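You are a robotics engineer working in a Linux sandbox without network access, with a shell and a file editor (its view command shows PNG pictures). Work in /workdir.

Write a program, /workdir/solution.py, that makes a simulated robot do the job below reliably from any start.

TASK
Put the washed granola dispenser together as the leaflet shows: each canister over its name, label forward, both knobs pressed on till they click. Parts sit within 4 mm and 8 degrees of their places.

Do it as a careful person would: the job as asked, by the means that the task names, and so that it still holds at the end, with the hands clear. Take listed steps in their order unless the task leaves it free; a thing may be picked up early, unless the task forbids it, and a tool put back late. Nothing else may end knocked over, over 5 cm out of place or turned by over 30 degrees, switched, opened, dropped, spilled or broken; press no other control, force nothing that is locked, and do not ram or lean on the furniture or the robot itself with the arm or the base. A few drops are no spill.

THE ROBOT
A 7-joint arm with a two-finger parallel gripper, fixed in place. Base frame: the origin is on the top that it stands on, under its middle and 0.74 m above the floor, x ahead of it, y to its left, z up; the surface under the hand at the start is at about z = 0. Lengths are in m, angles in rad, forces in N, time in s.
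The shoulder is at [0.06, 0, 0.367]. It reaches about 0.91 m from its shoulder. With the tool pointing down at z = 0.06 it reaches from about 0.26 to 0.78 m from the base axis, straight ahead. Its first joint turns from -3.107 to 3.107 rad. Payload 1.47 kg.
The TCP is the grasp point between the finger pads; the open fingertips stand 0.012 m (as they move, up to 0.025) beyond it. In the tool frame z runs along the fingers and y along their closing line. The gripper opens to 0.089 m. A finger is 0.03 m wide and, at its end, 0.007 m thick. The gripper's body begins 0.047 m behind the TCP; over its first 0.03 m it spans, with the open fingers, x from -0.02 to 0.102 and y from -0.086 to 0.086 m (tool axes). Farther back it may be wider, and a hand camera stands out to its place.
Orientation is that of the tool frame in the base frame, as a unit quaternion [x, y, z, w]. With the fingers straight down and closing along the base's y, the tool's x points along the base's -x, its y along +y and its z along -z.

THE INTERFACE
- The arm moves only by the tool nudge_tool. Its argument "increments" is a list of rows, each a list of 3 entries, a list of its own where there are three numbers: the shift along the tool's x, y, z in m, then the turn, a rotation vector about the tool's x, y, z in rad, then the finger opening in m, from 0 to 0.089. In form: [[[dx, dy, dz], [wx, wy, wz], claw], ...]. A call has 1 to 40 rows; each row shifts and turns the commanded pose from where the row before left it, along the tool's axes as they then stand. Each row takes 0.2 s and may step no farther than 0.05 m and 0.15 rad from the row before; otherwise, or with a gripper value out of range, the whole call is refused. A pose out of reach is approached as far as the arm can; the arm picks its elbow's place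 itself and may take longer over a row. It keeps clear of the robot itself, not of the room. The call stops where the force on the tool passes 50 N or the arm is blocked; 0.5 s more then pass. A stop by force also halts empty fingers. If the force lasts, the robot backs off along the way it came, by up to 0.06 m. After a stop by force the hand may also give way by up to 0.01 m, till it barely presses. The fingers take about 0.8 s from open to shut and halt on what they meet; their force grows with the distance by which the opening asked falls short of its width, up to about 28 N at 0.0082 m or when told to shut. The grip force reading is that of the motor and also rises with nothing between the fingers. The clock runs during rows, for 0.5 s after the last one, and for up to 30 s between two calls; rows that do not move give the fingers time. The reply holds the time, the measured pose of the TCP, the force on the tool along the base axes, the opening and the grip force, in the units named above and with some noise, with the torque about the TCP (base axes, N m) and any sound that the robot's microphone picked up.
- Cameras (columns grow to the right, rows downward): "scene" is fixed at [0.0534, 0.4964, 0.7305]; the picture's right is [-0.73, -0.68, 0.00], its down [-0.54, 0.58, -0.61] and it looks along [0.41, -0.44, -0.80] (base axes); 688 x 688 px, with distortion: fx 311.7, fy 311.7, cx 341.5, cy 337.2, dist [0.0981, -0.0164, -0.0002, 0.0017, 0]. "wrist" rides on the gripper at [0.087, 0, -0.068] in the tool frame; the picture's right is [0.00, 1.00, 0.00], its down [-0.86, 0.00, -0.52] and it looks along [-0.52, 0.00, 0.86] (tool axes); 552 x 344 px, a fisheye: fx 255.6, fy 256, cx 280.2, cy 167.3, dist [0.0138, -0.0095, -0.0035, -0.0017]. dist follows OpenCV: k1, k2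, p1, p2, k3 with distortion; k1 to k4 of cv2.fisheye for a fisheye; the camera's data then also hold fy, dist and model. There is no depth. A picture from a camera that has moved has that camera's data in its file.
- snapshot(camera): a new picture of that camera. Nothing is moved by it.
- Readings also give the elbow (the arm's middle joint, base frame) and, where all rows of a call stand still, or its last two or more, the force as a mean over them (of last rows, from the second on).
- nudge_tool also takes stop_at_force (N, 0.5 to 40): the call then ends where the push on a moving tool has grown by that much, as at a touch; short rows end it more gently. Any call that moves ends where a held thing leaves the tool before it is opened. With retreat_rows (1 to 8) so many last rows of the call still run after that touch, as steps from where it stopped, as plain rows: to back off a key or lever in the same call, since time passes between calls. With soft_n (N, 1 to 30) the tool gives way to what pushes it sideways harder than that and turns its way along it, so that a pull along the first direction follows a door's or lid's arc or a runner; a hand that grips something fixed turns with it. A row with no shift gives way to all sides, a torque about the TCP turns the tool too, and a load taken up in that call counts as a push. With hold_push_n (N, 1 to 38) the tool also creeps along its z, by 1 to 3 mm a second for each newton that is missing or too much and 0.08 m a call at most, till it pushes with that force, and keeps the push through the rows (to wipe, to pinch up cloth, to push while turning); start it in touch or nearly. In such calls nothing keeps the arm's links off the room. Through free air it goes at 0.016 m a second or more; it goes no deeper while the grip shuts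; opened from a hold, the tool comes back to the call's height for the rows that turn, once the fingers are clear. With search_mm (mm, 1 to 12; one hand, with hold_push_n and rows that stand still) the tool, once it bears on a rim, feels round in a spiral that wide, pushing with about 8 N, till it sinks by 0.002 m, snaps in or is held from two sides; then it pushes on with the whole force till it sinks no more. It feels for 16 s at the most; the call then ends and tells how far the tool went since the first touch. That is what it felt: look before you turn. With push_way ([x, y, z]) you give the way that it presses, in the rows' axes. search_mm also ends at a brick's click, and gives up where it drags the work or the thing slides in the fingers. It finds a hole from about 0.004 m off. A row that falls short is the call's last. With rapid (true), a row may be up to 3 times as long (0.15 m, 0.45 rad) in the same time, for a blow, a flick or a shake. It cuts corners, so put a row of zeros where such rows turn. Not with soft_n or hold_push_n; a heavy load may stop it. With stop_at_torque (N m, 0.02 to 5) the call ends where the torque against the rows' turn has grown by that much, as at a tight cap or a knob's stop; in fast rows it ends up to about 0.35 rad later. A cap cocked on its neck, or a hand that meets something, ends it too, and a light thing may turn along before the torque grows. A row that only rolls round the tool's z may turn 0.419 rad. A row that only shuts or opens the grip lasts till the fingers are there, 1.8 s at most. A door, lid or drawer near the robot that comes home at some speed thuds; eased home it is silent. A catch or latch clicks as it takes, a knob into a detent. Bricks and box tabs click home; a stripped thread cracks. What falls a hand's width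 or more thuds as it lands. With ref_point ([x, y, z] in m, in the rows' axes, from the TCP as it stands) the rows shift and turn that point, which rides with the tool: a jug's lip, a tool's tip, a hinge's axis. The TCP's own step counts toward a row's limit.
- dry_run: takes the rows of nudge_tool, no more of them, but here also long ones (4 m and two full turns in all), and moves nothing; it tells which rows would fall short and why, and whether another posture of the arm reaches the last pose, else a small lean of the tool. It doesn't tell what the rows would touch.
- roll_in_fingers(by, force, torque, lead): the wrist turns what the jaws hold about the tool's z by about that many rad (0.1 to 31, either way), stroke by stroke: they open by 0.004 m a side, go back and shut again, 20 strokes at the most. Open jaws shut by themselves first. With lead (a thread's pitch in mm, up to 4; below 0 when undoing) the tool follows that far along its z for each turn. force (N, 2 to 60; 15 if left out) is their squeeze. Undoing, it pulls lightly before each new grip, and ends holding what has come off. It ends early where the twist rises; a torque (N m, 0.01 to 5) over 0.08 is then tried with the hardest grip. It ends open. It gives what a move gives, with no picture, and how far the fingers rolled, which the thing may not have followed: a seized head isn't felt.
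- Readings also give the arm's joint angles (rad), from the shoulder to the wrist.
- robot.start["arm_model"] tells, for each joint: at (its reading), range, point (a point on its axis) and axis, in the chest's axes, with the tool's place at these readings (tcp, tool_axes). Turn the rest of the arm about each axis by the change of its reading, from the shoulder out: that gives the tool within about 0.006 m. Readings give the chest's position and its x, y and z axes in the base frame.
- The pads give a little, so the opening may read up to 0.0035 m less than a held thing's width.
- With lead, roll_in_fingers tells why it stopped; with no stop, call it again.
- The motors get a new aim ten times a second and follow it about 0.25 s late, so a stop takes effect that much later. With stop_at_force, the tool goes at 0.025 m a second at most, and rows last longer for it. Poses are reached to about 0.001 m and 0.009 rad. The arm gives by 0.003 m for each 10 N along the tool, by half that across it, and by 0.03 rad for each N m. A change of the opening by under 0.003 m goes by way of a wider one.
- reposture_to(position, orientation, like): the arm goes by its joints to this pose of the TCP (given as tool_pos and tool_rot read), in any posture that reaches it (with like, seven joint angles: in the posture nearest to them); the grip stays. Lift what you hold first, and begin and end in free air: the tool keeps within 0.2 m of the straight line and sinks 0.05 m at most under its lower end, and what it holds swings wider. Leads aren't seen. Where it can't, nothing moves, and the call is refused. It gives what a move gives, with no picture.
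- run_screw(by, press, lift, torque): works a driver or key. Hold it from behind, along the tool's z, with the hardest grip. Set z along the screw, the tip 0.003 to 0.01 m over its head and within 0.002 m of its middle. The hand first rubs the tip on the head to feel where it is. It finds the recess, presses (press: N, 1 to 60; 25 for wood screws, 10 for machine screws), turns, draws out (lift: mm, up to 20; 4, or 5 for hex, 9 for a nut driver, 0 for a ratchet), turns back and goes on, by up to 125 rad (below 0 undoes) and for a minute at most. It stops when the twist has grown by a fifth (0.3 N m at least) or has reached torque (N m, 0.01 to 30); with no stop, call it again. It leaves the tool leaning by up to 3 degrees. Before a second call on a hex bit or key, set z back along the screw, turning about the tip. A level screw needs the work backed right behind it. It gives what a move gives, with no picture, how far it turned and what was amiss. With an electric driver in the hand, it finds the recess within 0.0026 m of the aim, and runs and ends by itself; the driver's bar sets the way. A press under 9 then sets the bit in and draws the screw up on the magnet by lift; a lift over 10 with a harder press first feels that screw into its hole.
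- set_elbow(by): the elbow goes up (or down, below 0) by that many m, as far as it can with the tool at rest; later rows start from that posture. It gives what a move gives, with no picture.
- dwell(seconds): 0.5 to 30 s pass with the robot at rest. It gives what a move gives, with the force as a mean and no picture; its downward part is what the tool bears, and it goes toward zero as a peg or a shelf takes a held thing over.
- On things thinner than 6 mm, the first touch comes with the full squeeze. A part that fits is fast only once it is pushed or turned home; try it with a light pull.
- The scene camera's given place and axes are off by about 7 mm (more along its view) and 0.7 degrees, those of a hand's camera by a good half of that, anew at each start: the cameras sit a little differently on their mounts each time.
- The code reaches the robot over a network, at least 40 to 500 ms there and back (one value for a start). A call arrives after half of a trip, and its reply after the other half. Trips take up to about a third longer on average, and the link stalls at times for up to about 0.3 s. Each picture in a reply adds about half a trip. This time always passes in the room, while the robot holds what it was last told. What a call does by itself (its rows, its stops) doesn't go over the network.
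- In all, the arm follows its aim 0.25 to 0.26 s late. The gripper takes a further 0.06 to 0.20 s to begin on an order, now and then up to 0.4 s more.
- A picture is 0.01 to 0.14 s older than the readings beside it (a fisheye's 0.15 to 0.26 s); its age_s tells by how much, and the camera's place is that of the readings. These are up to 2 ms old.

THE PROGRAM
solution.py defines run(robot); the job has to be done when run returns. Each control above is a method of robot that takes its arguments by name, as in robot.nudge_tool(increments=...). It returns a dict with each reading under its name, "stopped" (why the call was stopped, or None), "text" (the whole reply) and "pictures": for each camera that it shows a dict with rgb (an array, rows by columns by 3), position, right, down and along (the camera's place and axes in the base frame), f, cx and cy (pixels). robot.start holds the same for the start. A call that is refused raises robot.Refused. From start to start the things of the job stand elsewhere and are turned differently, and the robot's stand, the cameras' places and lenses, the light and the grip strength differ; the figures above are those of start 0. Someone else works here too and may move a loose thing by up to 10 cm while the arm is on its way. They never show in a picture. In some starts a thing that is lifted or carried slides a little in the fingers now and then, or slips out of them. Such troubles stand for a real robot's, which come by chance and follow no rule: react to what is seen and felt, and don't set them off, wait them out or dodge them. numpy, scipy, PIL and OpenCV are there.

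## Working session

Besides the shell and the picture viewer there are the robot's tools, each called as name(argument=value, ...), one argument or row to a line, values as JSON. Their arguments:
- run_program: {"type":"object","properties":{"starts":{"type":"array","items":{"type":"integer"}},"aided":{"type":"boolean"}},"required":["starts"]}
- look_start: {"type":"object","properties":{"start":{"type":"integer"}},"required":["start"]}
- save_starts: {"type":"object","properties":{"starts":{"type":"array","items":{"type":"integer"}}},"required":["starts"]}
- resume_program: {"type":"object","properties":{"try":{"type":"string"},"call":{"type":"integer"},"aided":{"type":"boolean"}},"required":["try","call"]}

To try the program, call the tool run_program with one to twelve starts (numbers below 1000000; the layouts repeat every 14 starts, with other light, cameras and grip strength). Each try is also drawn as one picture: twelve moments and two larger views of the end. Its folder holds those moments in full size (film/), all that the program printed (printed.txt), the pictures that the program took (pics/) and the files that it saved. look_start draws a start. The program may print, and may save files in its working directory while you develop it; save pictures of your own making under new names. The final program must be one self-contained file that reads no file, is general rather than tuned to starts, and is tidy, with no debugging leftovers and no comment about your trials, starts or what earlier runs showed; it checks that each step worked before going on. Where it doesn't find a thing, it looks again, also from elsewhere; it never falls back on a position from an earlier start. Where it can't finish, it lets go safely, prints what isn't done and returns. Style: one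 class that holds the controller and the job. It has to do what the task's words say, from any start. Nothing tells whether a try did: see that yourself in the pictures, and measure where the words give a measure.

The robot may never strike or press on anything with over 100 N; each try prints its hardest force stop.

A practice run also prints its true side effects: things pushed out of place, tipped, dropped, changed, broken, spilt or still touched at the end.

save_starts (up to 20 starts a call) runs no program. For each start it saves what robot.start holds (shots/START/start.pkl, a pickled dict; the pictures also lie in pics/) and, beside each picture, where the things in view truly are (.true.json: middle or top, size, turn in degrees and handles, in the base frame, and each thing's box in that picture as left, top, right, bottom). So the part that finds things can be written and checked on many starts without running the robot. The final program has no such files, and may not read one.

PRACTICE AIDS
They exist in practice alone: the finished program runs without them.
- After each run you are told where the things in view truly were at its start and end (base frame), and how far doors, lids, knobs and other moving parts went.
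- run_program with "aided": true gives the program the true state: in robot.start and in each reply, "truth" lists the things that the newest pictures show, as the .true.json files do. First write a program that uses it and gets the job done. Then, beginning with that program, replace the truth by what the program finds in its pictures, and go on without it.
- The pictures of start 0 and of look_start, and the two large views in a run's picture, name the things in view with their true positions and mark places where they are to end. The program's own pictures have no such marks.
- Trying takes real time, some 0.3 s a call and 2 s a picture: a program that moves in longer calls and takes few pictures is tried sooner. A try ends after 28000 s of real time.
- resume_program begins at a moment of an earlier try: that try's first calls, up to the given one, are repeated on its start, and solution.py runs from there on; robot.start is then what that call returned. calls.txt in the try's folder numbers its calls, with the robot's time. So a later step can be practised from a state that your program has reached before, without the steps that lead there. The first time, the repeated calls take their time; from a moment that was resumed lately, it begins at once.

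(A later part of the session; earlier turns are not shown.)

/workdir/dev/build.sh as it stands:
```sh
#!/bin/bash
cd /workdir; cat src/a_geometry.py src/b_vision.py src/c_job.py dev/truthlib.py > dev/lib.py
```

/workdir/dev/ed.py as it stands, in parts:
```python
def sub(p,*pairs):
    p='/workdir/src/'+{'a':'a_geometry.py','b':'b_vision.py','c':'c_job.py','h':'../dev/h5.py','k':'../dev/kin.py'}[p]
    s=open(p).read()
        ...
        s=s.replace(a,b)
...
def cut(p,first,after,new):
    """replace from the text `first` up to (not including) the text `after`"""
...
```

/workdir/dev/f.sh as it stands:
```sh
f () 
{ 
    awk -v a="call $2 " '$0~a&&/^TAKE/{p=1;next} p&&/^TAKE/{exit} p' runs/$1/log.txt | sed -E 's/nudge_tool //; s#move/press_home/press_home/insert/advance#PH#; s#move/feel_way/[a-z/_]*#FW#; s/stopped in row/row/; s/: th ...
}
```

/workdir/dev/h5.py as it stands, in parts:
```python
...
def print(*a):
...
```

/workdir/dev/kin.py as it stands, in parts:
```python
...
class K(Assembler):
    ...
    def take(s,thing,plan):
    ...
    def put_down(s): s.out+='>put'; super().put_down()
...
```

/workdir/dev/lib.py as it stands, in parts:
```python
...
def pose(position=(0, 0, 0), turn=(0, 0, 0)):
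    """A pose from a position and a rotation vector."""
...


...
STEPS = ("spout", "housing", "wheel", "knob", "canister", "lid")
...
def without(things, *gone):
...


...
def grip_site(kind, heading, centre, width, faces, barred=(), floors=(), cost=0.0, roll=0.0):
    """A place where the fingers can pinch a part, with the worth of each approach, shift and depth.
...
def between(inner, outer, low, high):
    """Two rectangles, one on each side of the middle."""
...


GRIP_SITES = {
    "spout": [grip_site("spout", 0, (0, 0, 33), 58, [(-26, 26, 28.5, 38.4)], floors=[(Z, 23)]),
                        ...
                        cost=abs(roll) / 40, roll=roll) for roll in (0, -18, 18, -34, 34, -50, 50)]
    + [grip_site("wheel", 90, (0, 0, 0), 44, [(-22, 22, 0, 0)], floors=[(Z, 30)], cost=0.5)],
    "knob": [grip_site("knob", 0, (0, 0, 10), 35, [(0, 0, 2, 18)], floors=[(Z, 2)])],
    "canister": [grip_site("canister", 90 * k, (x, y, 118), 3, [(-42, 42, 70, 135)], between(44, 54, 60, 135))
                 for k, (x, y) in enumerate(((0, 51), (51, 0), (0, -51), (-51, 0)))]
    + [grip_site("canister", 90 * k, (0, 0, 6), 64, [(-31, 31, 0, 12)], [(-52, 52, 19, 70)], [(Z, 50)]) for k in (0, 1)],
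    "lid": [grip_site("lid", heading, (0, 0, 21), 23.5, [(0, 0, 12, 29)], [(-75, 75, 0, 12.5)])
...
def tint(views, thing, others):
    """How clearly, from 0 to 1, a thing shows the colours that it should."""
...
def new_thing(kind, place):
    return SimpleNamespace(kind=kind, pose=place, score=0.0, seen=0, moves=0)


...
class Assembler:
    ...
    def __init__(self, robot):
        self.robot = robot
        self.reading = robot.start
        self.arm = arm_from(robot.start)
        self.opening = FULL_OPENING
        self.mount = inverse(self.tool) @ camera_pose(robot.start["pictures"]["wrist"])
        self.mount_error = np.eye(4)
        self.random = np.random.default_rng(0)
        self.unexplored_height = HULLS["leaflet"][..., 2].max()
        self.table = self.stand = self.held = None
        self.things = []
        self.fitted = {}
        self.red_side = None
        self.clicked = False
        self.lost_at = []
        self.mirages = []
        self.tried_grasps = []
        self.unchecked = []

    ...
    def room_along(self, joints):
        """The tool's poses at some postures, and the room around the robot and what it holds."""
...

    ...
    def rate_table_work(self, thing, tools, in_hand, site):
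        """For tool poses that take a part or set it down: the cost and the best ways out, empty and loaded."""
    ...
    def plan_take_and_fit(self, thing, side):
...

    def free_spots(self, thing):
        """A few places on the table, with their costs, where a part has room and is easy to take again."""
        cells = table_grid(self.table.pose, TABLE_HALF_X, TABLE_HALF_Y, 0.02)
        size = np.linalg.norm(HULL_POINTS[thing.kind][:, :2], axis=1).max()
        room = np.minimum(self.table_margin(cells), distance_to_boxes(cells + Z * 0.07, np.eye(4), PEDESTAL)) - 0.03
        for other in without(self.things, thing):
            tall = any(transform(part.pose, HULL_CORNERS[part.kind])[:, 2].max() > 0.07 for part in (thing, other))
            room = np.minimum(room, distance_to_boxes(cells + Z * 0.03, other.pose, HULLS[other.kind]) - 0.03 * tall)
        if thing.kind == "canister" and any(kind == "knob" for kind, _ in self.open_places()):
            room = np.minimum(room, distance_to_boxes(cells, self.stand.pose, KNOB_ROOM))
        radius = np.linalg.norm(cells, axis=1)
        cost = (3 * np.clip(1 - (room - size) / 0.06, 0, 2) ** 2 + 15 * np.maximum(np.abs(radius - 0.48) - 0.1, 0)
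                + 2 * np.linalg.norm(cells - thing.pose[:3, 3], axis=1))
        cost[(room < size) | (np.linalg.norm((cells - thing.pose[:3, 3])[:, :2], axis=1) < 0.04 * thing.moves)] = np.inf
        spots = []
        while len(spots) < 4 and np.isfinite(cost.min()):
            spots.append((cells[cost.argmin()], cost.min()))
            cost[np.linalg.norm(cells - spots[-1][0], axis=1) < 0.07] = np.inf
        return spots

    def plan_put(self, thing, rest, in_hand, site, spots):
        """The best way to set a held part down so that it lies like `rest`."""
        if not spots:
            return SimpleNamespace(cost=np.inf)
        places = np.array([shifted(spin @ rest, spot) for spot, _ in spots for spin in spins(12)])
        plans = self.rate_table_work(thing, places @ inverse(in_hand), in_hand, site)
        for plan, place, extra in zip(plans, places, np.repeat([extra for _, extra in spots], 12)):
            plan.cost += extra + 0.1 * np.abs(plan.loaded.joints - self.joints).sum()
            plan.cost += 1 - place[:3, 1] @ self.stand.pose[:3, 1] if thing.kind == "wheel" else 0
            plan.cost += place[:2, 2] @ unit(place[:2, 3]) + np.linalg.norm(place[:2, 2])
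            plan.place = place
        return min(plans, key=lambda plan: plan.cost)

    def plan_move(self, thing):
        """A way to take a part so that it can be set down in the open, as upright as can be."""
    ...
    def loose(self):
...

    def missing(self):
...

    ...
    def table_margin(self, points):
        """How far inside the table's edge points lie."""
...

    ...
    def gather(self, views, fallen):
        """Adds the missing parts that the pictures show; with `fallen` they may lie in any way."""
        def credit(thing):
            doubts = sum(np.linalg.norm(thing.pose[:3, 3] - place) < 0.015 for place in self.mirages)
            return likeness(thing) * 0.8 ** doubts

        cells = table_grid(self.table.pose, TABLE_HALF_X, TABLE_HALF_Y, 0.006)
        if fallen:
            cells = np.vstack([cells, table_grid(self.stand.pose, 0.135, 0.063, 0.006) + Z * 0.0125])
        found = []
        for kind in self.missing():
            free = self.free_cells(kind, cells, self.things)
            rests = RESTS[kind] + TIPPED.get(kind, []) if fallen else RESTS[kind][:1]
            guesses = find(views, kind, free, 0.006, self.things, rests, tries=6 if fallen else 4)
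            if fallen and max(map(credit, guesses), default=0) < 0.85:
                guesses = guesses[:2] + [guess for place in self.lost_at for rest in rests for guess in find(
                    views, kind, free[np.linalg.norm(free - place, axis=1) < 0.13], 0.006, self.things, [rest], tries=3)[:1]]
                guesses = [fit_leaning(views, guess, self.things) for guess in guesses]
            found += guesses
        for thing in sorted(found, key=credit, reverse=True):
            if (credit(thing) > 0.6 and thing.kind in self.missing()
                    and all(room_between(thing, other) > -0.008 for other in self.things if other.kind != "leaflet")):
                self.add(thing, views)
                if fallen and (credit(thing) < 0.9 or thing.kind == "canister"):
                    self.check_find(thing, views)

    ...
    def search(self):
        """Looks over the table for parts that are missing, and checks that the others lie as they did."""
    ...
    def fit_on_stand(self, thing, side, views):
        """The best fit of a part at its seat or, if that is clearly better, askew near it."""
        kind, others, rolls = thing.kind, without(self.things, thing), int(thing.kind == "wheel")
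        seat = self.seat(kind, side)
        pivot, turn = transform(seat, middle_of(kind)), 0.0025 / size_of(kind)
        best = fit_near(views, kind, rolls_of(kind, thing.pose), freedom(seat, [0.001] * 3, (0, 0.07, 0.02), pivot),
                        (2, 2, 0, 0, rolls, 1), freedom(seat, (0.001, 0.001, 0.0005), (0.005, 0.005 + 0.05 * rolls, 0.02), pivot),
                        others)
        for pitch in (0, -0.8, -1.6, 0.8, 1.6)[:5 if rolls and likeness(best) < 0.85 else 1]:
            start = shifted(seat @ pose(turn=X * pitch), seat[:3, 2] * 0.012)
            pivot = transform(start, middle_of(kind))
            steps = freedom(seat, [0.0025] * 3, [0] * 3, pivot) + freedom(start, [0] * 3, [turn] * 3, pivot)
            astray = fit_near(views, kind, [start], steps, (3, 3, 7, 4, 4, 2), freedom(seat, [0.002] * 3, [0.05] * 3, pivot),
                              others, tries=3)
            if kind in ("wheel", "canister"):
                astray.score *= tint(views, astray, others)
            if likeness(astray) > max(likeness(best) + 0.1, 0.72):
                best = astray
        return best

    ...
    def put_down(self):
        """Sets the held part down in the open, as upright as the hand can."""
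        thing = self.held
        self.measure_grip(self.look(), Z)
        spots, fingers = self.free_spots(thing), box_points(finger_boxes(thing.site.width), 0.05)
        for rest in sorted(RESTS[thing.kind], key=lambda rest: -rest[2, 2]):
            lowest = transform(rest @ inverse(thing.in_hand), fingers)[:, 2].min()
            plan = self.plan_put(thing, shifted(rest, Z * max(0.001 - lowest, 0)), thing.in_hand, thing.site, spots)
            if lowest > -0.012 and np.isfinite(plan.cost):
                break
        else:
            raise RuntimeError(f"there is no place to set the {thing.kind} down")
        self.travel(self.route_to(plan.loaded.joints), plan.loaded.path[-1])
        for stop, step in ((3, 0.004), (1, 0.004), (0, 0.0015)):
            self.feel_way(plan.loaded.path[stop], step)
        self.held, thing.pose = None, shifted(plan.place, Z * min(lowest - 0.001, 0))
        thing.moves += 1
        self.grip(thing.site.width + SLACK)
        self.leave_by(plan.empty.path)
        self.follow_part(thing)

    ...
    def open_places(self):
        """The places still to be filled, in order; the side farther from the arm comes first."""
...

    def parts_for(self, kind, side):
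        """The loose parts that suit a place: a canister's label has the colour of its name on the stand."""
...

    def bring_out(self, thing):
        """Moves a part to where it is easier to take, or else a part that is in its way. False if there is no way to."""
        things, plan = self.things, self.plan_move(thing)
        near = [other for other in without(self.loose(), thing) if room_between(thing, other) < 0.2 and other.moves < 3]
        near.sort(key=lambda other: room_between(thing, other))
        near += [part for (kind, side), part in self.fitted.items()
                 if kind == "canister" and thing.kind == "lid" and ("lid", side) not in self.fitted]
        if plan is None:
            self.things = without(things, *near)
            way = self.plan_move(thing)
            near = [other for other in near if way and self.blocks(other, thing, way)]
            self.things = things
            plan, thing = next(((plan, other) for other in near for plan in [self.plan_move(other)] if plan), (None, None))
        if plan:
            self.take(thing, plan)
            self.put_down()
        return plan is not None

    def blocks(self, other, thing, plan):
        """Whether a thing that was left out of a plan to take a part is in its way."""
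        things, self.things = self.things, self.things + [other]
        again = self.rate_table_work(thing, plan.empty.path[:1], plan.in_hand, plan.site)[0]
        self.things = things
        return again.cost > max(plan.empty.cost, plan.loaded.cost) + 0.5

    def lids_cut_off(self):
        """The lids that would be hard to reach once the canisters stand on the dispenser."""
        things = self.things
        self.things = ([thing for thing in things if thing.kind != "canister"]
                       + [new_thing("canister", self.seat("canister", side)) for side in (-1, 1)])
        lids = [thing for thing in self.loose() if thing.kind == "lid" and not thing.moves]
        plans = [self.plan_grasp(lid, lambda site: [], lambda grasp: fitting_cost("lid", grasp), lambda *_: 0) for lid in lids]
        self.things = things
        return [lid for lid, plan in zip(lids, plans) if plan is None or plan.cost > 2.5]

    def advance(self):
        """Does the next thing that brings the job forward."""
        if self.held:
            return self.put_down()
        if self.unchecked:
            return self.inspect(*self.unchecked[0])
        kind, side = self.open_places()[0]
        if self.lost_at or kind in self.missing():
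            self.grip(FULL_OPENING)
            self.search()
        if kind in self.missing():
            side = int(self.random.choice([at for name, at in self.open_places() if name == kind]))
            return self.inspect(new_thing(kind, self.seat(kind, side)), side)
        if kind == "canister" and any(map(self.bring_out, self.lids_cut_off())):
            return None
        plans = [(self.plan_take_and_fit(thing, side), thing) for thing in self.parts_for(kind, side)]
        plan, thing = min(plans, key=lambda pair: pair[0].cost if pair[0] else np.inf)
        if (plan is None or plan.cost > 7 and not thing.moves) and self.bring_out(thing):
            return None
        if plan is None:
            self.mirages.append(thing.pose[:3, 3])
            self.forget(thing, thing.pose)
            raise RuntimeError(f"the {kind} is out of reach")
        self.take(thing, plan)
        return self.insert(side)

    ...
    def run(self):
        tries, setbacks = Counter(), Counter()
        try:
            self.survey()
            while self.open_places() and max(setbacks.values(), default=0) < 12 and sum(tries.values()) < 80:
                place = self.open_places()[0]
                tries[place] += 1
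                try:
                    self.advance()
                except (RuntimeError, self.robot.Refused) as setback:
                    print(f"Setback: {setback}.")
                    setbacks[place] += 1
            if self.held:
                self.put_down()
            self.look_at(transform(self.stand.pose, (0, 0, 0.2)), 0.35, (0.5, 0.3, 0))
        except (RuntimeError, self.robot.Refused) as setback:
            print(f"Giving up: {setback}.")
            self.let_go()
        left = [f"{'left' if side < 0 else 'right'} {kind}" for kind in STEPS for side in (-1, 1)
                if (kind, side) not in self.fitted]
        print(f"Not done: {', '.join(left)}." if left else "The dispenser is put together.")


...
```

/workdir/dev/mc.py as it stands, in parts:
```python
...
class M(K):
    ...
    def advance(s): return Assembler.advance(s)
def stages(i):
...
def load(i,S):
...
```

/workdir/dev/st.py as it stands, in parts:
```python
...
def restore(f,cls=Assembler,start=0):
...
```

```bash
cd /workdir/dev && grep -h "inspect seated knob" ../runs/021_start{48,49,52}/log.txt | awk '{print $4,$(NF-1),$NF}' | sort | uniq | awk '{printf "%s ",$0 ";"}'; echo; source f.sh; cd ..; f 021_start52 576 12; f 021_start49 252 14; f 021_start49 293 8;  f 021_start53 209 14; grep -n "out of reach" -B14 runs/021_start49/log.txt | grep "knob \[\|check\|reach" | head -12 | cut -c1-200
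```

```text
False 0.082 2; False 0.083 2; False 0.087 2; False 0.139 2; False 0.191 2; False 0.221 2; False 0.232 2; False 0.249 2; False 0.251 2; False 0.255 4; False 0.256 2; False 0.262 4; False 0.263 4; False 0.272 4; False 0.276 2; False 0.276 4; False 0.282 2; False 0.288 4; False 0.303 2; False 0.313 2; False 0.33 4; False 0.334 4; False 0.343 2; False 0.345 4; False 0.35 4; False 0.374 4; False 0.391 4; False 0.392 4; False 0.4 4; False 0.42 4; False 0.421 4; False 0.438 4; False 0.456 4; False 0.461 4; False 0.473 4; False 0.476 4; False 0.484 4; False 0.493 4; False 0.506 2; False 0.507 4; False 0.513 2; False 0.533 4; False 0.826 2; False 0.892 2; False 0.911 2; False 0.918 2; False 0.943 2; False 0.959 2; False 0.96 2; False 0.963 2; False 0.979 2; True 1.045 2; True 1.079 2; True 1.128 2; 
   p124_follow_part follow knob False err [251.2 187.8  14.6] yaw -5.3 tilt 87/0 like [(0.45, 90), (0.13, 37), (0.09, 47), (0.11, 24)] 
PRINT Setback: the knob is not where it was.
ADV 582
SEARCH ['knob'] [array([0.58207509, 0.12126889, 0.        ])]
   p133_check_find check knob [0.539 0.123 0.029] 0.795 382 False err [207.8 189.6  18.3] yaw 6.0 tilt 90/0 [(0.32, 177), (0.56, 175)] 
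   p135_check_find check knob [0.539 0.123 0.029] 0.795 382 False err [207.8 189.6  18.3] yaw 6.0 tilt 90/0 [(0.34, 179), (0.57, 177)] 
   p137_check_find check knob [0.461 0.127 0.034] 0.697 261 False err [130.1 183.2  12.6] yaw 6.0 tilt 180/0 [(0.5, 144), (0.26, 157)] 
   p148_check_find check knob [0.538 0.146 0.03 ] 0.651 800 True err [207.5 191.   19.4] yaw -0.9 tilt 90/0 [(0.62, 167), (0.3, 171), (0.64, 941), (0.
  searched cpu 113.675 missing []
   stand [0.5  0.07 0.  ] like 1.059 14267 err [ 0.4 -0.6  0. ] yaw -0.0 tilt 0/0 0
   leaflet [0.882 0.242 0.   ] like 1.378 450 err [-0.   1.6  0. ] yaw 0.1 tilt 0/0 0
   knob [ 0.331 -0.057  0.   ] like 1.3 569 err [ 0.5 -1.  -0.5] yaw 6.6 tilt 0/0 0
   p054_follow_part follow housing 0.527 err [ 4.5 -2.9 -4. ] yaw -0.9 tilt 87/75 like [(0.55, 211), (0.22, 169), (0.22, 171), (0.66, 209)] 
   p055_follow_part follow housing False err [ 4.5 -2.9 -4. ] yaw -0.9 tilt 87/75 like [(0.47, 287), (0.23, 202), (0.22, 221), (0.4, 123)] 
PRINT Setback: the housing is not where it was.
ADV 264
SEARCH ['housing'] [array([ 0.71073218, -0.11701956,  0.        ])]
   p064_check_find check housing [ 0.666 -0.098  0.03 ] 0.85 1150 True err [ 6.  -2.7 -4.8] yaw -5.6 tilt 91/75 [(0.68, 500), (0.64, 525), (0.77, 1590
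  searched cpu 15.892 missing []
   stand [ 0.5   -0.172  0.   ] like 1.044 13462 err [ 0.5 -0.6  0. ] yaw 0.0 tilt 0/0 0
   leaflet [ 0.149 -0.341  0.   ] like 1.21 534 err [ 0.  -0.7  0. ] yaw -0.1 tilt 0/0 0
   knob [ 0.753 -0.077  0.   ] like 1.214 438 err [ 0.9  0.3 -0.5] yaw -7.4 tilt 0/0 0
   knob [ 0.185 -0.067  0.   ] like 1.27 403 err [ 0.5 -0.3 -0.5] yaw -1.5 tilt 0/0 0
   lid [ 0.876 -0.113  0.   ] like 1.131 1308 err [ 0.1 -0.1 -0.5] yaw 0.2 tilt 0/0 0
   canister [ 0.264 -0.25   0.   ] like 1.022 1466 err [ 0.2 -1.1 -0.5] yaw -0.4 tilt 0/0 -0.06
   wheel [ 0.311 -0.032  0.019] like 1.049 971 err [-0.1 -1.1 -0.6] yaw 0.2 tilt 0/90 0
   p065_follow_part follow housing 1.294 err [ 6.  -3.7 -4.8] yaw -4.9 tilt 91/75 like [(0.57, 201), (0.04, 202), (0.05, 259), (0.03, 171)] 
   p066_follow_part follow housing False err [ 6.  -3.7 -4.8] yaw -4.9 tilt 91/75 like [(0.46, 236), (0.07, 105), (0.08, 93), (0.38, 131)] 
PRINT Setback: the housing is not where it was.
ADV 305
SEARCH ['housing'] [array([ 0.66579463, -0.09937851,  0.        ])]
   p075_check_find check housing [ 0.706 -0.115  0.028] 1.082 1532 True err [ 0.8 -0.4  0.5] yaw -0.8 tilt 75/75 [(1.19, 413), (0.83, 539), (1.11, 194
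  searched cpu 48.613 missing []
   stand [ 0.5   -0.172  0.   ] like 1.044 13462 err [ 0.5 -0.6  0. ] yaw 0.0 tilt 0/0 0
   p042_follow_part follow housing 57.621 err [-718.2   27.9 -121. ] yaw -67.0 tilt 90/0 like [(0.32, 105), (0.3, 260), (0.22, 299), (0.24, 236)] 
PRINT Setback: the housing is not where it was.
ADV 221
PRINT Setback: the housing is out of reach.
ADV 221
SEARCH ['housing'] [array([-0.27095911,  0.20005722,  0.        ])]
  searched cpu 12.12 missing []
   stand [0.4  0.17 0.  ] like 1.101 15154 err [-0.1 -0.6  0. ] yaw -0.0 tilt 0/0 0
   leaflet [0.749 0.303 0.   ] like 1.386 617 err [-0.3  0.1  0. ] yaw -0.1 tilt 0/0 0
   knob [ 0.414 -0.056  0.   ] like 1.344 428 err [ 0.3 -1.8 -0.5] yaw -5.3 tilt 0/0 0
   knob [ 0.282 -0.019  0.   ] like 1.334 410 err [-0.3 -1.3 -0.5] yaw 5.6 tilt 0/0 0
   canister [0.659 0.152 0.   ] like 1.23 2252 err [ 0.3 -1.2 -0.5] yaw 0.0 tilt 0/0 -0.14
   wheel [ 0.199 -0.013  0.019] like 1.116 1068 err [-0.3 -1.2 -0.6] yaw -0.5 tilt 0/90 0
   wheel [ 0.595 -0.018  0.019] like 1.112 849 err [ 0.4 -0.8 -0.6] yaw -0.4 tilt 0/90 0
274-   knob [ 0.052 -0.372  0.018] like 1.08 67 err [-132.9 -294.6    6.7] yaw -3.2 tilt 91/0 0
275-TAKE knob [ 0.186 -0.067  0.   ] cost 3.647 lean 32 t 1502.5 call 698 cpu 674
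287:PRINT Setback: the knob is out of reach.
352-   knob [ 0.572 -0.136  0.15 ] like 1.285 446 err [-0.1 -0.5  0.1] yaw -0.1 tilt 90/90 0
353-   knob [ 0.017 -0.373  0.018] like 1.002 145 err [-554.7 -237.5 -132.2] yaw 1.0 tilt 92/90 0
354:PRINT Setback: the knob is out of reach.
391-   knob [ 0.572 -0.136  0.15 ] like 1.285 446 err [-0.1 -0.5  0.1] yaw -0.1 tilt 90/90 0
392-   knob [-0.003 -0.373  0.018] like 1.113 136 err [-575.4 -237.3 -132.2] yaw -1.1 tilt 91/90 0
393:PRINT Setback: the knob is out of reach.
431-   knob [ 0.572 -0.136  0.15 ] like 1.285 446 err [-0.1 -0.5  0.1] yaw -0.1 tilt 90/90 0
432-   knob [ 0.462 -0.247  0.028] like 0.663 652 err [-110.2 -111.9 -121. ] yaw -1.6 tilt 87/90 0
433:PRINT Setback: the knob is out of reach.
```

```bash
cd /workdir/dev && python - <<'E'
from ed import *
sub('c','''                        others)
        for pitch in''','''                        others)
        best.score *= tint(views, best, others) if rolls else 1
        for pitch in''',
'''                if fallen and (credit(thing) < 0.9 or thing.kind == "canister"):
''','''                if fallen:
''',
'''        if kind in self.missing():
            side = int(''','''        if kind in self.missing():
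            self.vain_searches += 1
            side = int(''',
'''        self.mirages = []
''','''        self.mirages = []
        self.vain_searches = 0
''',
'''            while self.open_places() and max(setbacks.values(), default=0) < 12 and sum(tries.values()) < 80:
                place = self.open_places()[0]
                tries[place] += 1
''','''            for _ in range(80):
                if not self.open_places() or max(setbacks.values(), default=0) >= 12 or self.vain_searches >= 4:
                    break
                place = self.open_places()[0]
''','tries, setbacks = Counter(), Counter()','setbacks = Counter()')
sub('a','''    + [grip_site("wheel", 90, (0, 0, 0), 44, [(-22, 22, 0, 0)], floors=[(Z, 30)], cost=0.5)],
    "knob": [grip_site("knob", 0, (0, 0, 10), 35, [(0, 0, 2, 18)], floors=[(Z, 2)])],
''','''    + [grip_site("wheel", 90, (0, 0, 0), 44, [(-22, 22, 0, 0)], floors=NOT_FOR_FITTING, cost=0.5),
       grip_site("wheel", 0, (0, 0, 13), 48, between(5, 11, 9, 19), [(-4, 4, -4, 4)], NOT_FOR_FITTING, cost=1)],
    "knob": [grip_site("knob", 0, (0, 0, 10), 35, [(0, 0, 2, 18)], floors=[(Z, 2)])],
''','''GRIP_SITES = {''','''NOT_FOR_FITTING = [(Z, 1000)]
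GRIP_SITES = {''','''[(-52, 52, 19, 70)], [(Z, 50)]) for k in (0, 1)],''','''[(-52, 52, 19, 70)], NOT_FOR_FITTING)
       for k in (0, 1)],''')
E
bash build.sh; grep -n "^ADV\|^TAKE\|reach" ../runs/021_start48/log.txt | sed -n 38,62p; cat > u10.py <<'E'
from st import *
A=restore('../runs/021_start48/s0762.pkl'); print([(t.kind,np.round(t.pose[:2,3],2),t.moves) for t in A.loose()])
for t in A.parts_for('knob',1):
    p=A.plan_take_and_fit(t,A.open_places()[0][1]); m=A.plan_move(t); print(t.pose[:3,3],t.pose[2,2],p and p.cost,m and m.cost)
for t in A.loose():
    if t.kind=='canister': print(t.pose[:3,3],A.free_spots(t))
E
python u10.py
```

```text
294:ADV 818
295:PRINT Setback: the knob is out of reach.
296:ADV 818
313:TAKE knob [0.713 0.291 0.022] cost 2.393 lean 60 t 1733.7 call 842 cpu 988
320:ADV 873
321:TAKE knob [0.554 0.169 0.017] cost 1.84 lean 15 t 1790.2 call 873 cpu 992
329:ADV 901
332:ADV 907
333:PRINT Setback: the knob is out of reach.
334:ADV 907
354:PRINT Setback: the knob is out of reach.
355:ADV 948
373:PRINT Setback: the knob is out of reach.
374:ADV 980
395:ADV 1054
416:ADV 1129
438:ADV 1211
459:ADV 1282
480:ADV 1351
502:ADV 1434Traceback (most recent call last):
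  File "/workdir/dev/u10.py", line 2, in <module>
    A=restore('../runs/021_start48/s0762.pkl'); print([(t.kind,np.round(t.pose[:2,3],2),t.moves) for t in A.loose()])
  File "/workdir/dev/st.py", line 4, in restore
    S=pickle.load(open(f,'rb')); S=S.get('state',S)
                  ~~~~^^^^^^^^
FileNotFoundError: [Errno 2] No such file or directory: '../runs/021_start48/s0762.pkl'
```

```bash
cd /workdir/dev && cat > u10.py <<'E'
from st import *
for f in ('s0739','s0907'):
  A=restore(f'../runs/021_start48/{f}.pkl'); print([(t.kind,np.round(t.pose[:2,3],2),t.moves) for t in A.loose()], A.table.pose[:2,3])
  for t in A.parts_for('knob',1):
    p=A.plan_take_and_fit(t,A.open_places()[0][1]); m=A.plan_move(t); print(t.pose[:3,3],t.pose[2,2],p and p.cost,m and m.cost)
  for t in A.loose():
    if t.kind=='canister': m=A.plan_move(t); print(t.pose[:3,3],A.free_spots(t),m and m.cost)
E
python u10.py
```

```text
[('canister', array([0.51, 0.49]), 0), ('lid', array([ 0.2 , -0.08]), 0), ('canister', array([0.17, 0.39]), 0), ('knob', array([0.57, 0.6 ]), 0), ('lid', array([0.72, 0.42]), 0)] [0.33 0.3 ]
[0.57 0.6  0.  ] 1.0 None None
[0.51 0.49 0.  ] [(array([0.56, 0.46, 0.  ]), np.float64(4.363075193992195)), (array([0.73, 0.63, 0.  ]), np.float64(6.710379323253406)), (array([0.8 , 0.59, 0.  ]), np.float64(8.350634640004515)), (array([0.67, 0.69, 0.  ]), np.float64(9.169178937307144))] 5.306036122439631
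[0.17 0.39 0.  ] [(array([0.17, 0.39, 0.  ]), np.float64(0.05104761939937238)), (array([0.1 , 0.38, 0.  ]), np.float64(0.7756704452886121)), (array([0.16, 0.46, 0.  ]), np.float64(2.0194107560143513)), (array([0.25, 0.4 , 0.  ]), np.float64(2.288538064852018))] 1.747200991075141
[('canister', array([0.52, 0.48]), 2), ('lid', array([ 0.2 , -0.08]), 0), ('canister', array([0.17, 0.39]), 0), ('lid', array([0.72, 0.42]), 0)] [0.33 0.3 ]
[0.52 0.48 0.  ] [(array([0.56, 0.55, 0.  ]), np.float64(4.776702039306611)), (array([0.67, 0.63, 0.  ]), np.float64(5.894906539768222)), (array([0.74, 0.62, 0.  ]), np.float64(6.941784530167007)), (array([0.81, 0.57, 0.  ]), np.float64(8.408424871125877))] 6.367527834333393
[0.17 0.39 0.  ] [(array([0.17, 0.39, 0.  ]), np.float64(0.05113237323066312)), (array([0.1 , 0.38, 0.  ]), np.float64(0.7749667313048978)), (array([0.16, 0.46, 0.  ]), np.float64(2.0194295121813086)), (array([0.25, 0.4 , 0.  ]), np.float64(2.2892403665043344))] 1.5210985371483094
```

```bash
cd /workdir/dev && python - <<'E'
from ed import *
cut('c','        cost[(room < size) |','    def plan_put','''        cost[(room < 0.6 * size) | (np.linalg.norm((cells - thing.pose[:3, 3])[:, :2], axis=1) < 0.04 * thing.moves)] = np.inf
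        spots = []
        while len(spots) < 5 and np.isfinite(cost.min()):
            spot = cells[cost.argmin()]
            free = not any(self.blocks(new_thing(thing.kind, pose(spot, Z * yaw)), *wanted)
                           for wanted in thing.hinders for yaw in (0, np.pi / 4))
            spots += [(spot, cost.min())] * free
            cost[np.linalg.norm(cells - spot, axis=1) < (0.07 if free else 0.03)] = np.inf
        return spots

''')
cut('c','''        if plan is None:
            self.things = without(things, *near)''','''    def lids_cut_off''','''        if plan is None:
            self.things = without(things, *near)
            way = self.plan_move(thing)
            self.things = things
            for other in near:
                other.hinders = [(thing, way)] if way and self.blocks(other, thing, way) else []
            plans = ((self.plan_move(other), other) for other in near if other.hinders)
            plan, thing = next((pair for pair in plans if pair[0]), (None, None))
        if plan:
            self.take(thing, plan)
            self.put_down()
        return plan is not None

    def blocks(self, other, thing, plan):
        """Whether a thing that was left out of a plan to take a part is in its way."""
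        things, costs = self.things, []
        for self.things in ([thing], [thing, other]):
            costs.append(self.rate_table_work(thing, plan.empty.path[:1], plan.in_hand, plan.site)[0].cost)
        self.things = things
        return costs[1] > costs[0] + 0.5

''')
sub('c','        thing.moves += 1\n','        thing.moves, thing.hinders = thing.moves + 1, []\n')
sub('b','seen=0, moves=0)','seen=0, moves=0, hinders=[])')
E
bash build.sh; python kin.py 6 5 1 | cut -c1-300; (timeout 500 python mc.py wheel 0 6 > m1.txt 2>&1 & timeout 500 python mc.py knob 0 5 > m2.txt 2>&1; wait); cut -c1-220 m1.txt m2.txt
```

```text
6  sp0.8/0 sp1.0/7 ho0.5/7 ca2.9/0>put ho1.7/15 wh1.0/7 wh1.3/7 kn2.4/47 ca5.7/0>put kn1.8/48 liB3.9/24>put ca0.7/0 ca0.7/0 liB0.3/7 li1.4/24 {'The dispenser is put together.': 1} bad 1 99s
5  sp1.0/0 ho3.4/7>put spA8.3/40>put sp1.2/7 ho0.4/0 ho0.6/7 wh1.0/7 whC3.1/34 kn2.3/48 kn4.2/31 caC0.7/0 caC0.8/0 li0.3/7 liC0.7/15 {'The dispenser is put together.': 1} bad 1 29s
1  sp0.8/0 sp0.9/0 ho0.5/7 ho1.0/15 wh1.0/8 wh1.3/7 kn1.7/56 kn3.2/15 caC1.6/0>put li4.7/40>put caA0.7/0 ca0.9/0 li1.1/32 li1.6/15[rt None 6s] liA1.8/24 {'Setback: there is no clear way.': 1, 'The dispenser is put together.': 1} bad 0 45s
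FAIL wheel L0 s1 rest0 loc [0.09 0.01] r 0.48  {reach wheel} 0s
FAIL wheel L9 s3 rest0 loc [-0.01  0.  ] r 0.46  wh1.0/7 {reach wheel} 1s
FAIL wheel L9 s4 rest0 loc [-0.17 -0.  ] r 0.30  wh1.0/7 {reach wheel} 3s
FAIL wheel L9 s5 rest0 loc [-0.02 -0.03] r 0.45  wh1.0/7 {reach wheel} 1s
wheel 80 of 84
FAIL knob L0 s0 rest1 loc [ 0.38 -0.23] r 0.19  {reach knob} 0s
FAIL knob L1 s1 rest2 loc [-0.36 -0.  ] r 0.12  {reach knob} 2s
FAIL knob L5 s0 rest0 loc [-0.02  0.  ] r 0.46  {reach knob} 2s
FAIL knob L6 s1 rest1 loc [ 0.09 -0.04] r 0.56  kn2.4/47 {reach knob} 4s
FAIL knob L6 s2 rest0 loc [-0.05  0.01] r 0.41  {reach knob} 2s
FAIL knob L12 s3 rest1 loc [-0.13  0.  ] r 0.31  {reach knob} 0s
knob 64 of 70
```

```bash
cd /workdir/dev && cat > k4.py <<'E'
from mc import *
class R(M):
    def travel(s,route,target):
        if s.held and route is not None:
            Q=np.vstack([np.linspace(a,b,12) for a,b in zip(route,route[1:])]); T,room=s.room_along(Q); P=(T@s.held.in_hand)[:,:3,3]; ds=np.linalg.norm(np.diff(P,axis=0),axis=1)
            z=P[1:,2]; m=s.table_margin(P)[1:]; ex=(np.maximum(z-0.05,0.01)*np.interp(m,[-0.03,0.03,0.25],[20,3,1])*ds).sum()+max(P[0,2]-0.05,0)**2*1.2
            s.stats.append((s.held.kind,ex,P[:,2].max(),len(route)-1,ds.sum(),room.min()))
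        super().travel(route,target)
import mc; mc.M=R; R.stats=[]
t0=time.time()
for i in map(int,sys.argv[2:]):
    for place,S in stages(i):
        if place[0] in sys.argv[1]:
            k=load(i,S)
            try: k.advance()
            except RuntimeError as e: print(i,place,e)
for kind in STEPS:
    a=np.array([x[1:] for x in R.stats if x[0]==kind])
    if len(a): print(kind,len(a),'exposure,top,legs,length,room mean',np.round(a.mean(0),3).tolist(),'max',np.round(a.max(0),3).tolist(),'min room',round(a[:,4].min(),3))
print(time.time()-t0)
E
python k4.py spout,housing,wheel,knob,canister,lid 0 2 3 7 8 9 10 > k1.txt &
python - <<'E'
import re,numpy as np
rows=[]
for d in ('020_start42','020_start44'):
    L=[l for l in open(f'../runs/{d}/calls2.txt')]
    P=[(float(re.search(r' t (\S+)',l).group(1)),np.array(eval(re.search(r' t \S+ (\[.*?\])',l).group(1))),l.split()[1],np.array(eval(l[l.rindex('['):]))) for l in L]
    for a,b in zip(P,P[1:]):
        if b[2]=='reposture_to': rows.append((round(np.linalg.norm(b[1]-a[1]),2),round(np.abs(b[3]-a[3]).max(),1),round(b[0]-a[0],1)))
print([tuple(map(float,r)) for r in sorted(rows)[::7]])
E
wait; cat k1.txt
```

```text
[(0.02, 1.3, 3.2), (0.04, 0.1, 1.1), (0.04, 1.5, 2.7), (0.05, 4.7, 6.3), (0.07, 0.4, 1.5), (0.09, 0.3, 1.4), (0.09, 0.8, 2.0), (0.11, 0.6, 1.6), (0.13, 0.5, 1.4), (0.14, 1.4, 2.3), (0.15, 0.9, 1.9), (0.16, 1.2, 2.0), (0.17, 0.9, 1.8), (0.19, 0.5, 1.3), (0.2, 0.3, 2.1), (0.2, 1.4, 2.4), (0.21, 0.6, 1.7), (0.22, 0.8, 2.1), (0.23, 0.6, 2.1), (0.25, 0.8, 2.4), (0.27, 1.0, 1.9), (0.3, 0.5, 2.3)]
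spout 14 exposure,top,legs,length,room mean [0.043, 0.185, 2.0, 0.266, 0.011] max [0.055, 0.214, 2.0, 0.363, 0.011] min room 0.011
housing 14 exposure,top,legs,length,room mean [0.058, 0.216, 1.929, 0.328, 0.022] max [0.123, 0.278, 2.0, 0.527, 0.024] min room 0.006
wheel 14 exposure,top,legs,length,room mean [0.081, 0.248, 2.0, 0.325, 0.025] max [0.121, 0.31, 2.0, 0.465, 0.03] min room 0.003
knob 14 exposure,top,legs,length,room mean [0.037, 0.154, 1.357, 0.274, 0.029] max [0.106, 0.207, 2.0, 0.442, 0.03] min room 0.021
canister 11 exposure,top,legs,length,room mean [0.054, 0.231, 1.727, 0.321, 0.03] max [0.116, 0.267, 2.0, 0.516, 0.03] min room 0.03
lid 17 exposure,top,legs,length,room mean [0.227, 0.394, 2.235, 0.702, 0.024] max [0.655, 0.594, 3.0, 1.111, 0.03] min room 0.006
123.2595100402832
```

```bash
cd /workdir; ls; ls dev; wc -l src/*.py; cat dev/mk.sh; cat dev/h5.py
```

```text
dev
log.txt
pics
runs
shots
solution.py
src
src_old
src_v1
src_v2
src_v3
src_v4
start0
v
base.py
build.sh
cam.py
can_019_start34.pkl
can_019_start39.pkl
dims.json
dims.py
e1.py
e2.py
e3.py
e4.py
e5.py
e6.py
e7.py
ed.py
f.sh
first.pkl
fit.py
h1.py
h2.py
h3.py
h4.py
h5.py
he.pkl
he2.pkl
he4.npy
iv.py
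k1.txt
k2.txt
k3.py
k4.py
kin.py
lib.py
m1.txt
m2.txt
mc.py
mc_0.pkl
mc_1.pkl
mc_10.pkl
mc_11.pkl
mc_12.pkl
mc_13.pkl
mc_2.pkl
mc_3.pkl
mc_4.pkl
mc_5.pkl
mc_6.pkl
mc_7.pkl
mc_8.pkl
mc_9.pkl
mk.sh
models.py
o0.txt
o1.txt
o2.txt
par4.pkl
pv.py
r1.py
s1.py
s2.py
s3.py
show.py
sm.py
st.py
sum.sh
t.py
t2.py
t3.py
t4.py
t5.py
t6.py
t7.py
t8.py
t9.py
truthlib.py
u1.py
u10.py
u2.pkl
u2.py
u3.py
u4.py
u5.py
u6.py
u7.py
u8.py
u9.py
vt.py
w1.py
w2.py
w3.py
x1.py
x2.py
x3.py
x4.py
x5.py
x6.py
   420 src/a_geometry.py
   568 src/b_vision.py
   921 src/c_job.py
  1909 total
#!/bin/bash
cd /workdir; bash dev/build.sh
if [ "$1" = final ]; then cat src/a_geometry.py src/b_vision.py src/c_job.py > solution.py; else cat src/a_geometry.py src/b_vision.py src/c_job.py dev/h5.py > solution.py; fi
python -c "import solution" && echo built


# ======================================================= dev harness
import pickle,sys,time,traceback,builtins
LOG=open('log.txt','a',buffering=1)
def log(*a): builtins.print(*[np.round(x,3) if isinstance(x,(np.ndarray,float,np.floating)) else x for x in a],file=LOG)
np.set_printoptions(suppress=True,linewidth=200)
KIND={'black spout':'spout','wheel housing':'housing','paddle wheel':'wheel','ribbed knob':'knob','granola canister':'canister','muesli canister':'canister','canister lid':'lid','dispenser stand':'stand','leaflet':'leaflet'}
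CENTRE=dict(spout=[0,0,.019],housing=[0,0,.025],wheel=[0,-.01,0],knob=[0,0,.0105],canister=[0,0,.0675],lid=[0,0,.0155],stand=[0,0,.08],leaflet=[0,.0965,.133])
def print(*a):
    log('PRINT',*a)
    if not a[0].startswith('Setback'): builtins.print(*a)
CAP=1500
CHAOS=dict(wheel=.6,knob=.6,spout=.15,housing=.15,most=2)
UNTIL="canister"
class Proxy:
    def __init__(s,r): s.r=r; s.start=r.start; s.Refused=r.Refused; s.n=0; s.truth=r.start.get('truth') or []; s.calls=open('calls2.txt','a',buffering=1)
    def __getattr__(s,name):
        def call(**k):
            s.n+=1
            if s.n>CAP: raise KeyError('call cap')
            try: r=getattr(s.r,name)(**k)
            except s.Refused as e: log('   REFUSED',s.n,name,str(e)[:200]); raise
            if name=='snapshot': s.truth=r.get('truth') or []
            else:
                ex=[l[:90] for l in r['text'].split('\n') if not re.match(r'(t|tool_pos|tool_rot|force|ft_torque|opening|grasp_force|joint angles|elbow|joints allow.*|stopped in.*|chest.*):',l)]
                fr=sys._getframe(1); who=[]
                while fr and len(who)<5:
                    if fr.f_code.co_name not in ('<genexpr>','<listcomp>','send','wrapper'): who.append(fr.f_code.co_name)
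                    fr=fr.f_back
                line=[s.n,name,len(k.get('increments',[])),k.get('stop_at_force'),'/'.join(who),'t',r['t'],r['tool_pos'],'F',r['force'],'op',r['opening'],r['grasp_force'],r['stopped'],ex]
                builtins.print(*line,r['joint angles'],file=s.calls)
                if r['stopped'] or 'heard' in r['text']: log('   STOP',*[str(x)[:110] for x in line])
            return r
        return call
class Dev(Assembler):
    n=0
    def __init__(s,robot): super().__init__(Proxy(robot)); s.seen_truth={}; s.dropped=Counter(); s.dice=np.random.default_rng(int(robot.start['pictures']['wrist']['rgb'].sum()))
    def dump(s):
        th=[dict(kind=t.kind,pose=t.pose,moves=t.moves,redness=getattr(t,'redness',0),fit=[k for k,v in s.fitted.items() if v is t],held=t is s.held,
                 **({'in_hand':t.in_hand,'as_gripped':t.in_hand,'site':[i for i,x in enumerate(GRIP_SITES[t.kind]) if x is t.site][0]} if t is s.held else {})) for t in s.things]
        return dict(things=th,table=s.table and s.table.pose,mount_error=s.mount_error,red_side=s.red_side,opening=s.opening,unexplored=s.unexplored_height,reading={k:v for k,v in s.reading.items() if k not in('pictures','truth')})
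    def look(s):
        s.heed(s.robot.dwell(seconds=0.5))
        pic=s.robot.snapshot(camera='wrist')['pictures']['wrist']
        fr=sys._getframe(1); who=[]
        while fr and len(who)<2:
            if fr.f_code.co_name not in ('<listcomp>','look_at','<lambda>') and (not who or who[-1]!=fr.f_code.co_name): who.append(fr.f_code.co_name)
            fr=fr.f_back
        s.tag='p%03d_%s'%(s.n,who[0]); s.n+=1
        rec=dict(pic={k:v for k,v in pic.items() if k!='rgb'},png=cv2.imencode('.png',pic['rgb'])[1].tobytes(),tool=s.tool,opening=s.reading['opening'],truth=s.robot.truth,tag=who,state=s.dump(),joints=s.joints,call=s.robot.n)
        pickle.dump(rec,open(s.tag+'.pkl','wb'))
        for t in s.robot.truth: s.seen_truth[t['name'],tuple(np.round(t['centre'],2))]=t
        return make_view(pic,s.tool,s.reading['opening'],s.mount_error)
    def err(s,kind,P,frame=None,truth=None):
        c=transform(P,CENTRE[kind]); T=[t for t in truth or s.robot.truth if KIND.get(t['name'])==kind]
        if not T: return 'no truth'
        t=min(T,key=lambda t:np.linalg.norm(t['centre']-c)); d=1000*(c-t['centre'])
        if frame is not None: d=d@frame[:3,:3]
        m=360/SYMMETRY[kind]; dy=(np.degrees(yaw_of(P))-t['yaw']+m/2)%m-m/2
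        return 'err %s yaw %.1f tilt %.0f/%s'%(np.round(d,1),dy,np.degrees(np.arccos(np.clip(P[2,2],-1,1))),t['tilt'])
    def report(s):
        for t in s.things: log('  ',t.kind,t.pose[:3,3],'like',likeness(t),t.seen,s.err(t.kind,t.pose,truth=list(s.seen_truth.values())),round(getattr(t,'redness',0),2))
    def survey(s):
        t0=time.process_time(); super().survey()
        log('SURVEY t',s.reading['t'],'cpu',time.process_time()-t0,'pics',s.n,'mount',1000*s.mount_error[:3,3],1000*turn_of(s.mount_error),'red',s.red_side,'missing',s.missing())
        log('  table',transform(inverse(s.stand.pose),s.table.pose[:3,3]),np.degrees(yaw_of(inverse(s.stand.pose)@s.table.pose)),likeness(s.table)); s.report()
    def search(s):
        t0=time.process_time(); s.seen_truth={}; log('SEARCH',s.missing(),s.lost_at); super().search(); log('  searched cpu',time.process_time()-t0,'missing',s.missing()); s.report()
    def check_find(s,t,v):
        l=likeness(t); super().check_find(t,v); log('  ',s.tag,'check',t.kind,t.pose[:3,3],l,t.seen,any(x is t for x in s.things),s.err(t.kind,t.pose,truth=list(s.seen_truth.values())),*s.last)
    def follow_part(s,t):
        r=super().follow_part(t); log('  ',s.tag,'follow',t.kind,r is not None and 1000*np.linalg.norm(transform(r,t.pose[:3,3])-t.pose[:3,3]),s.err(t.kind,t.pose),'like',*s.last); return r
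    def follow_stand(s,v):
        b=s.stand.pose; super().follow_stand(v)
        if b is not s.stand.pose: log('  ',s.tag,'STAND MOVED',1000*(s.stand.pose-b)[:3,3],s.err('stand',s.stand.pose))
    def fits_in_hand(s,views):
        r=super().fits_in_hand(views); T=views[0].tool if len(views)==1 else s.tool; B=T@inverse(views[0].tool)
        log('  ',s.tag,'hand',len(views),*['%s %.2f %s'%(n,likeness(f),s.err(f.kind,B@f.pose,T).split(' yaw')[0]) for n,f in zip(('steady','slid'),r)],'shift',np.round(1000*(inverse(T)@B@r[1].pose-s.held.in_hand)[:3,3],1),'turn',np.round(np.degrees(gap_between(r[0].pose,r[1].pose)[1]),1)); return r
    def fit_on_stand(s,t,side,views):
        r=super().fit_on_stand(t,side,views); d,a=misfit(t.kind,r.pose,s.seat(t.kind,side))
        log('  ',s.tag,'seated',t.kind,d<0.004 and a<0.1 and likeness(r)>0.8,'misfit',1000*d,np.degrees(a),s.err(t.kind,r.pose,s.stand.pose),'like',likeness(r),len(views)); return r
    def take(s,t,plan):
        log('TAKE',t.kind,t.pose[:3,3],'cost',plan.cost,'lean',int(np.degrees(np.arccos(min(1,-plan.empty.path[0][2,2])))),'t',s.reading['t'],'call',s.robot.n,'cpu',int(time.process_time())); super().take(t,plan); log('   gripped',s.reading['opening'])
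    def put_down(s): log('PUT',s.held.kind); super().put_down()
    def insert(s,side):
        kind=s.held.kind
        if CHAOS.get(kind) and s.dropped[kind]<CHAOS.get('most',1) and s.dice.random()<CHAOS[kind]:
            s.dropped[kind]+=1; plan=s.plan_fit(kind,side,s.held.in_hand,s.held.site); route=s.route_to(plan.joints); u=s.dice.uniform(-0.25,1.15)
            if u<0: s.move(shifted(s.tool,-Z*s.dice.uniform(0,0.06)),0.004,touch=4)
            else:
                k=min(u,0.9999)*(len(route)-1); i=int(k); q=route[i]+(k-i)*(route[i+1]-route[i]); s.travel(route[:i+1]+[q],forward(s.arm,q)[0][0])
            log('PRINT CHAOS',kind,round(u,2),round(s.tool[2,3],2))
            s.robot.nudge_tool(increments=[[[0,0,0],[0,0,0],s.held.site.width+s.dice.choice([0.002,0.008])]]*4); s.grip(0)
        return super().insert(side)
    def press_home(s,kind,goal,way):
        r=super().press_home(kind,goal,way); log('   press',kind,r,'left',1000*(s.tool-goal)[:3,3]@way,'clicked',s.clicked); return r
    def route_to(s,g):
        t0=time.process_time(); r=super().route_to(g)
        if time.process_time()-t0>3 or r is None: log('   route',r and len(r),time.process_time()-t0)
        return r
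    def advance(s):
        log('ADV',s.robot.n)
        if s.open_places()[0][0]==UNTIL: raise KeyError('until')
        pickle.dump(s.dump(),open('s%04d.pkl'%s.robot.n,'wb')); s.last=()
        return super().advance()
_refine=refine; RECENT=[]
def refine(views,things,*a,**k):
    r=_refine(views,things,*a,**k); k.get('reaches',1) and RECENT.append(things[0]); return r
Dev.last=property(lambda s:[[(round(float(likeness(t)),2),t.seen) for t in RECENT[:4]],RECENT.clear() or ''],lambda s,v:RECENT.clear())
_look=Dev.look
Dev.look=lambda s:(RECENT.clear(),_look(s))[1]
def run(robot):
    d=Dev(robot)
    try: d.run()
    except Exception: log(traceback.format_exc()); builtins.print(traceback.format_exc()[-40:])
    log('END t',d.reading['t'],'cpu',time.process_time(),'pics',d.n,'calls',d.robot.n)
```

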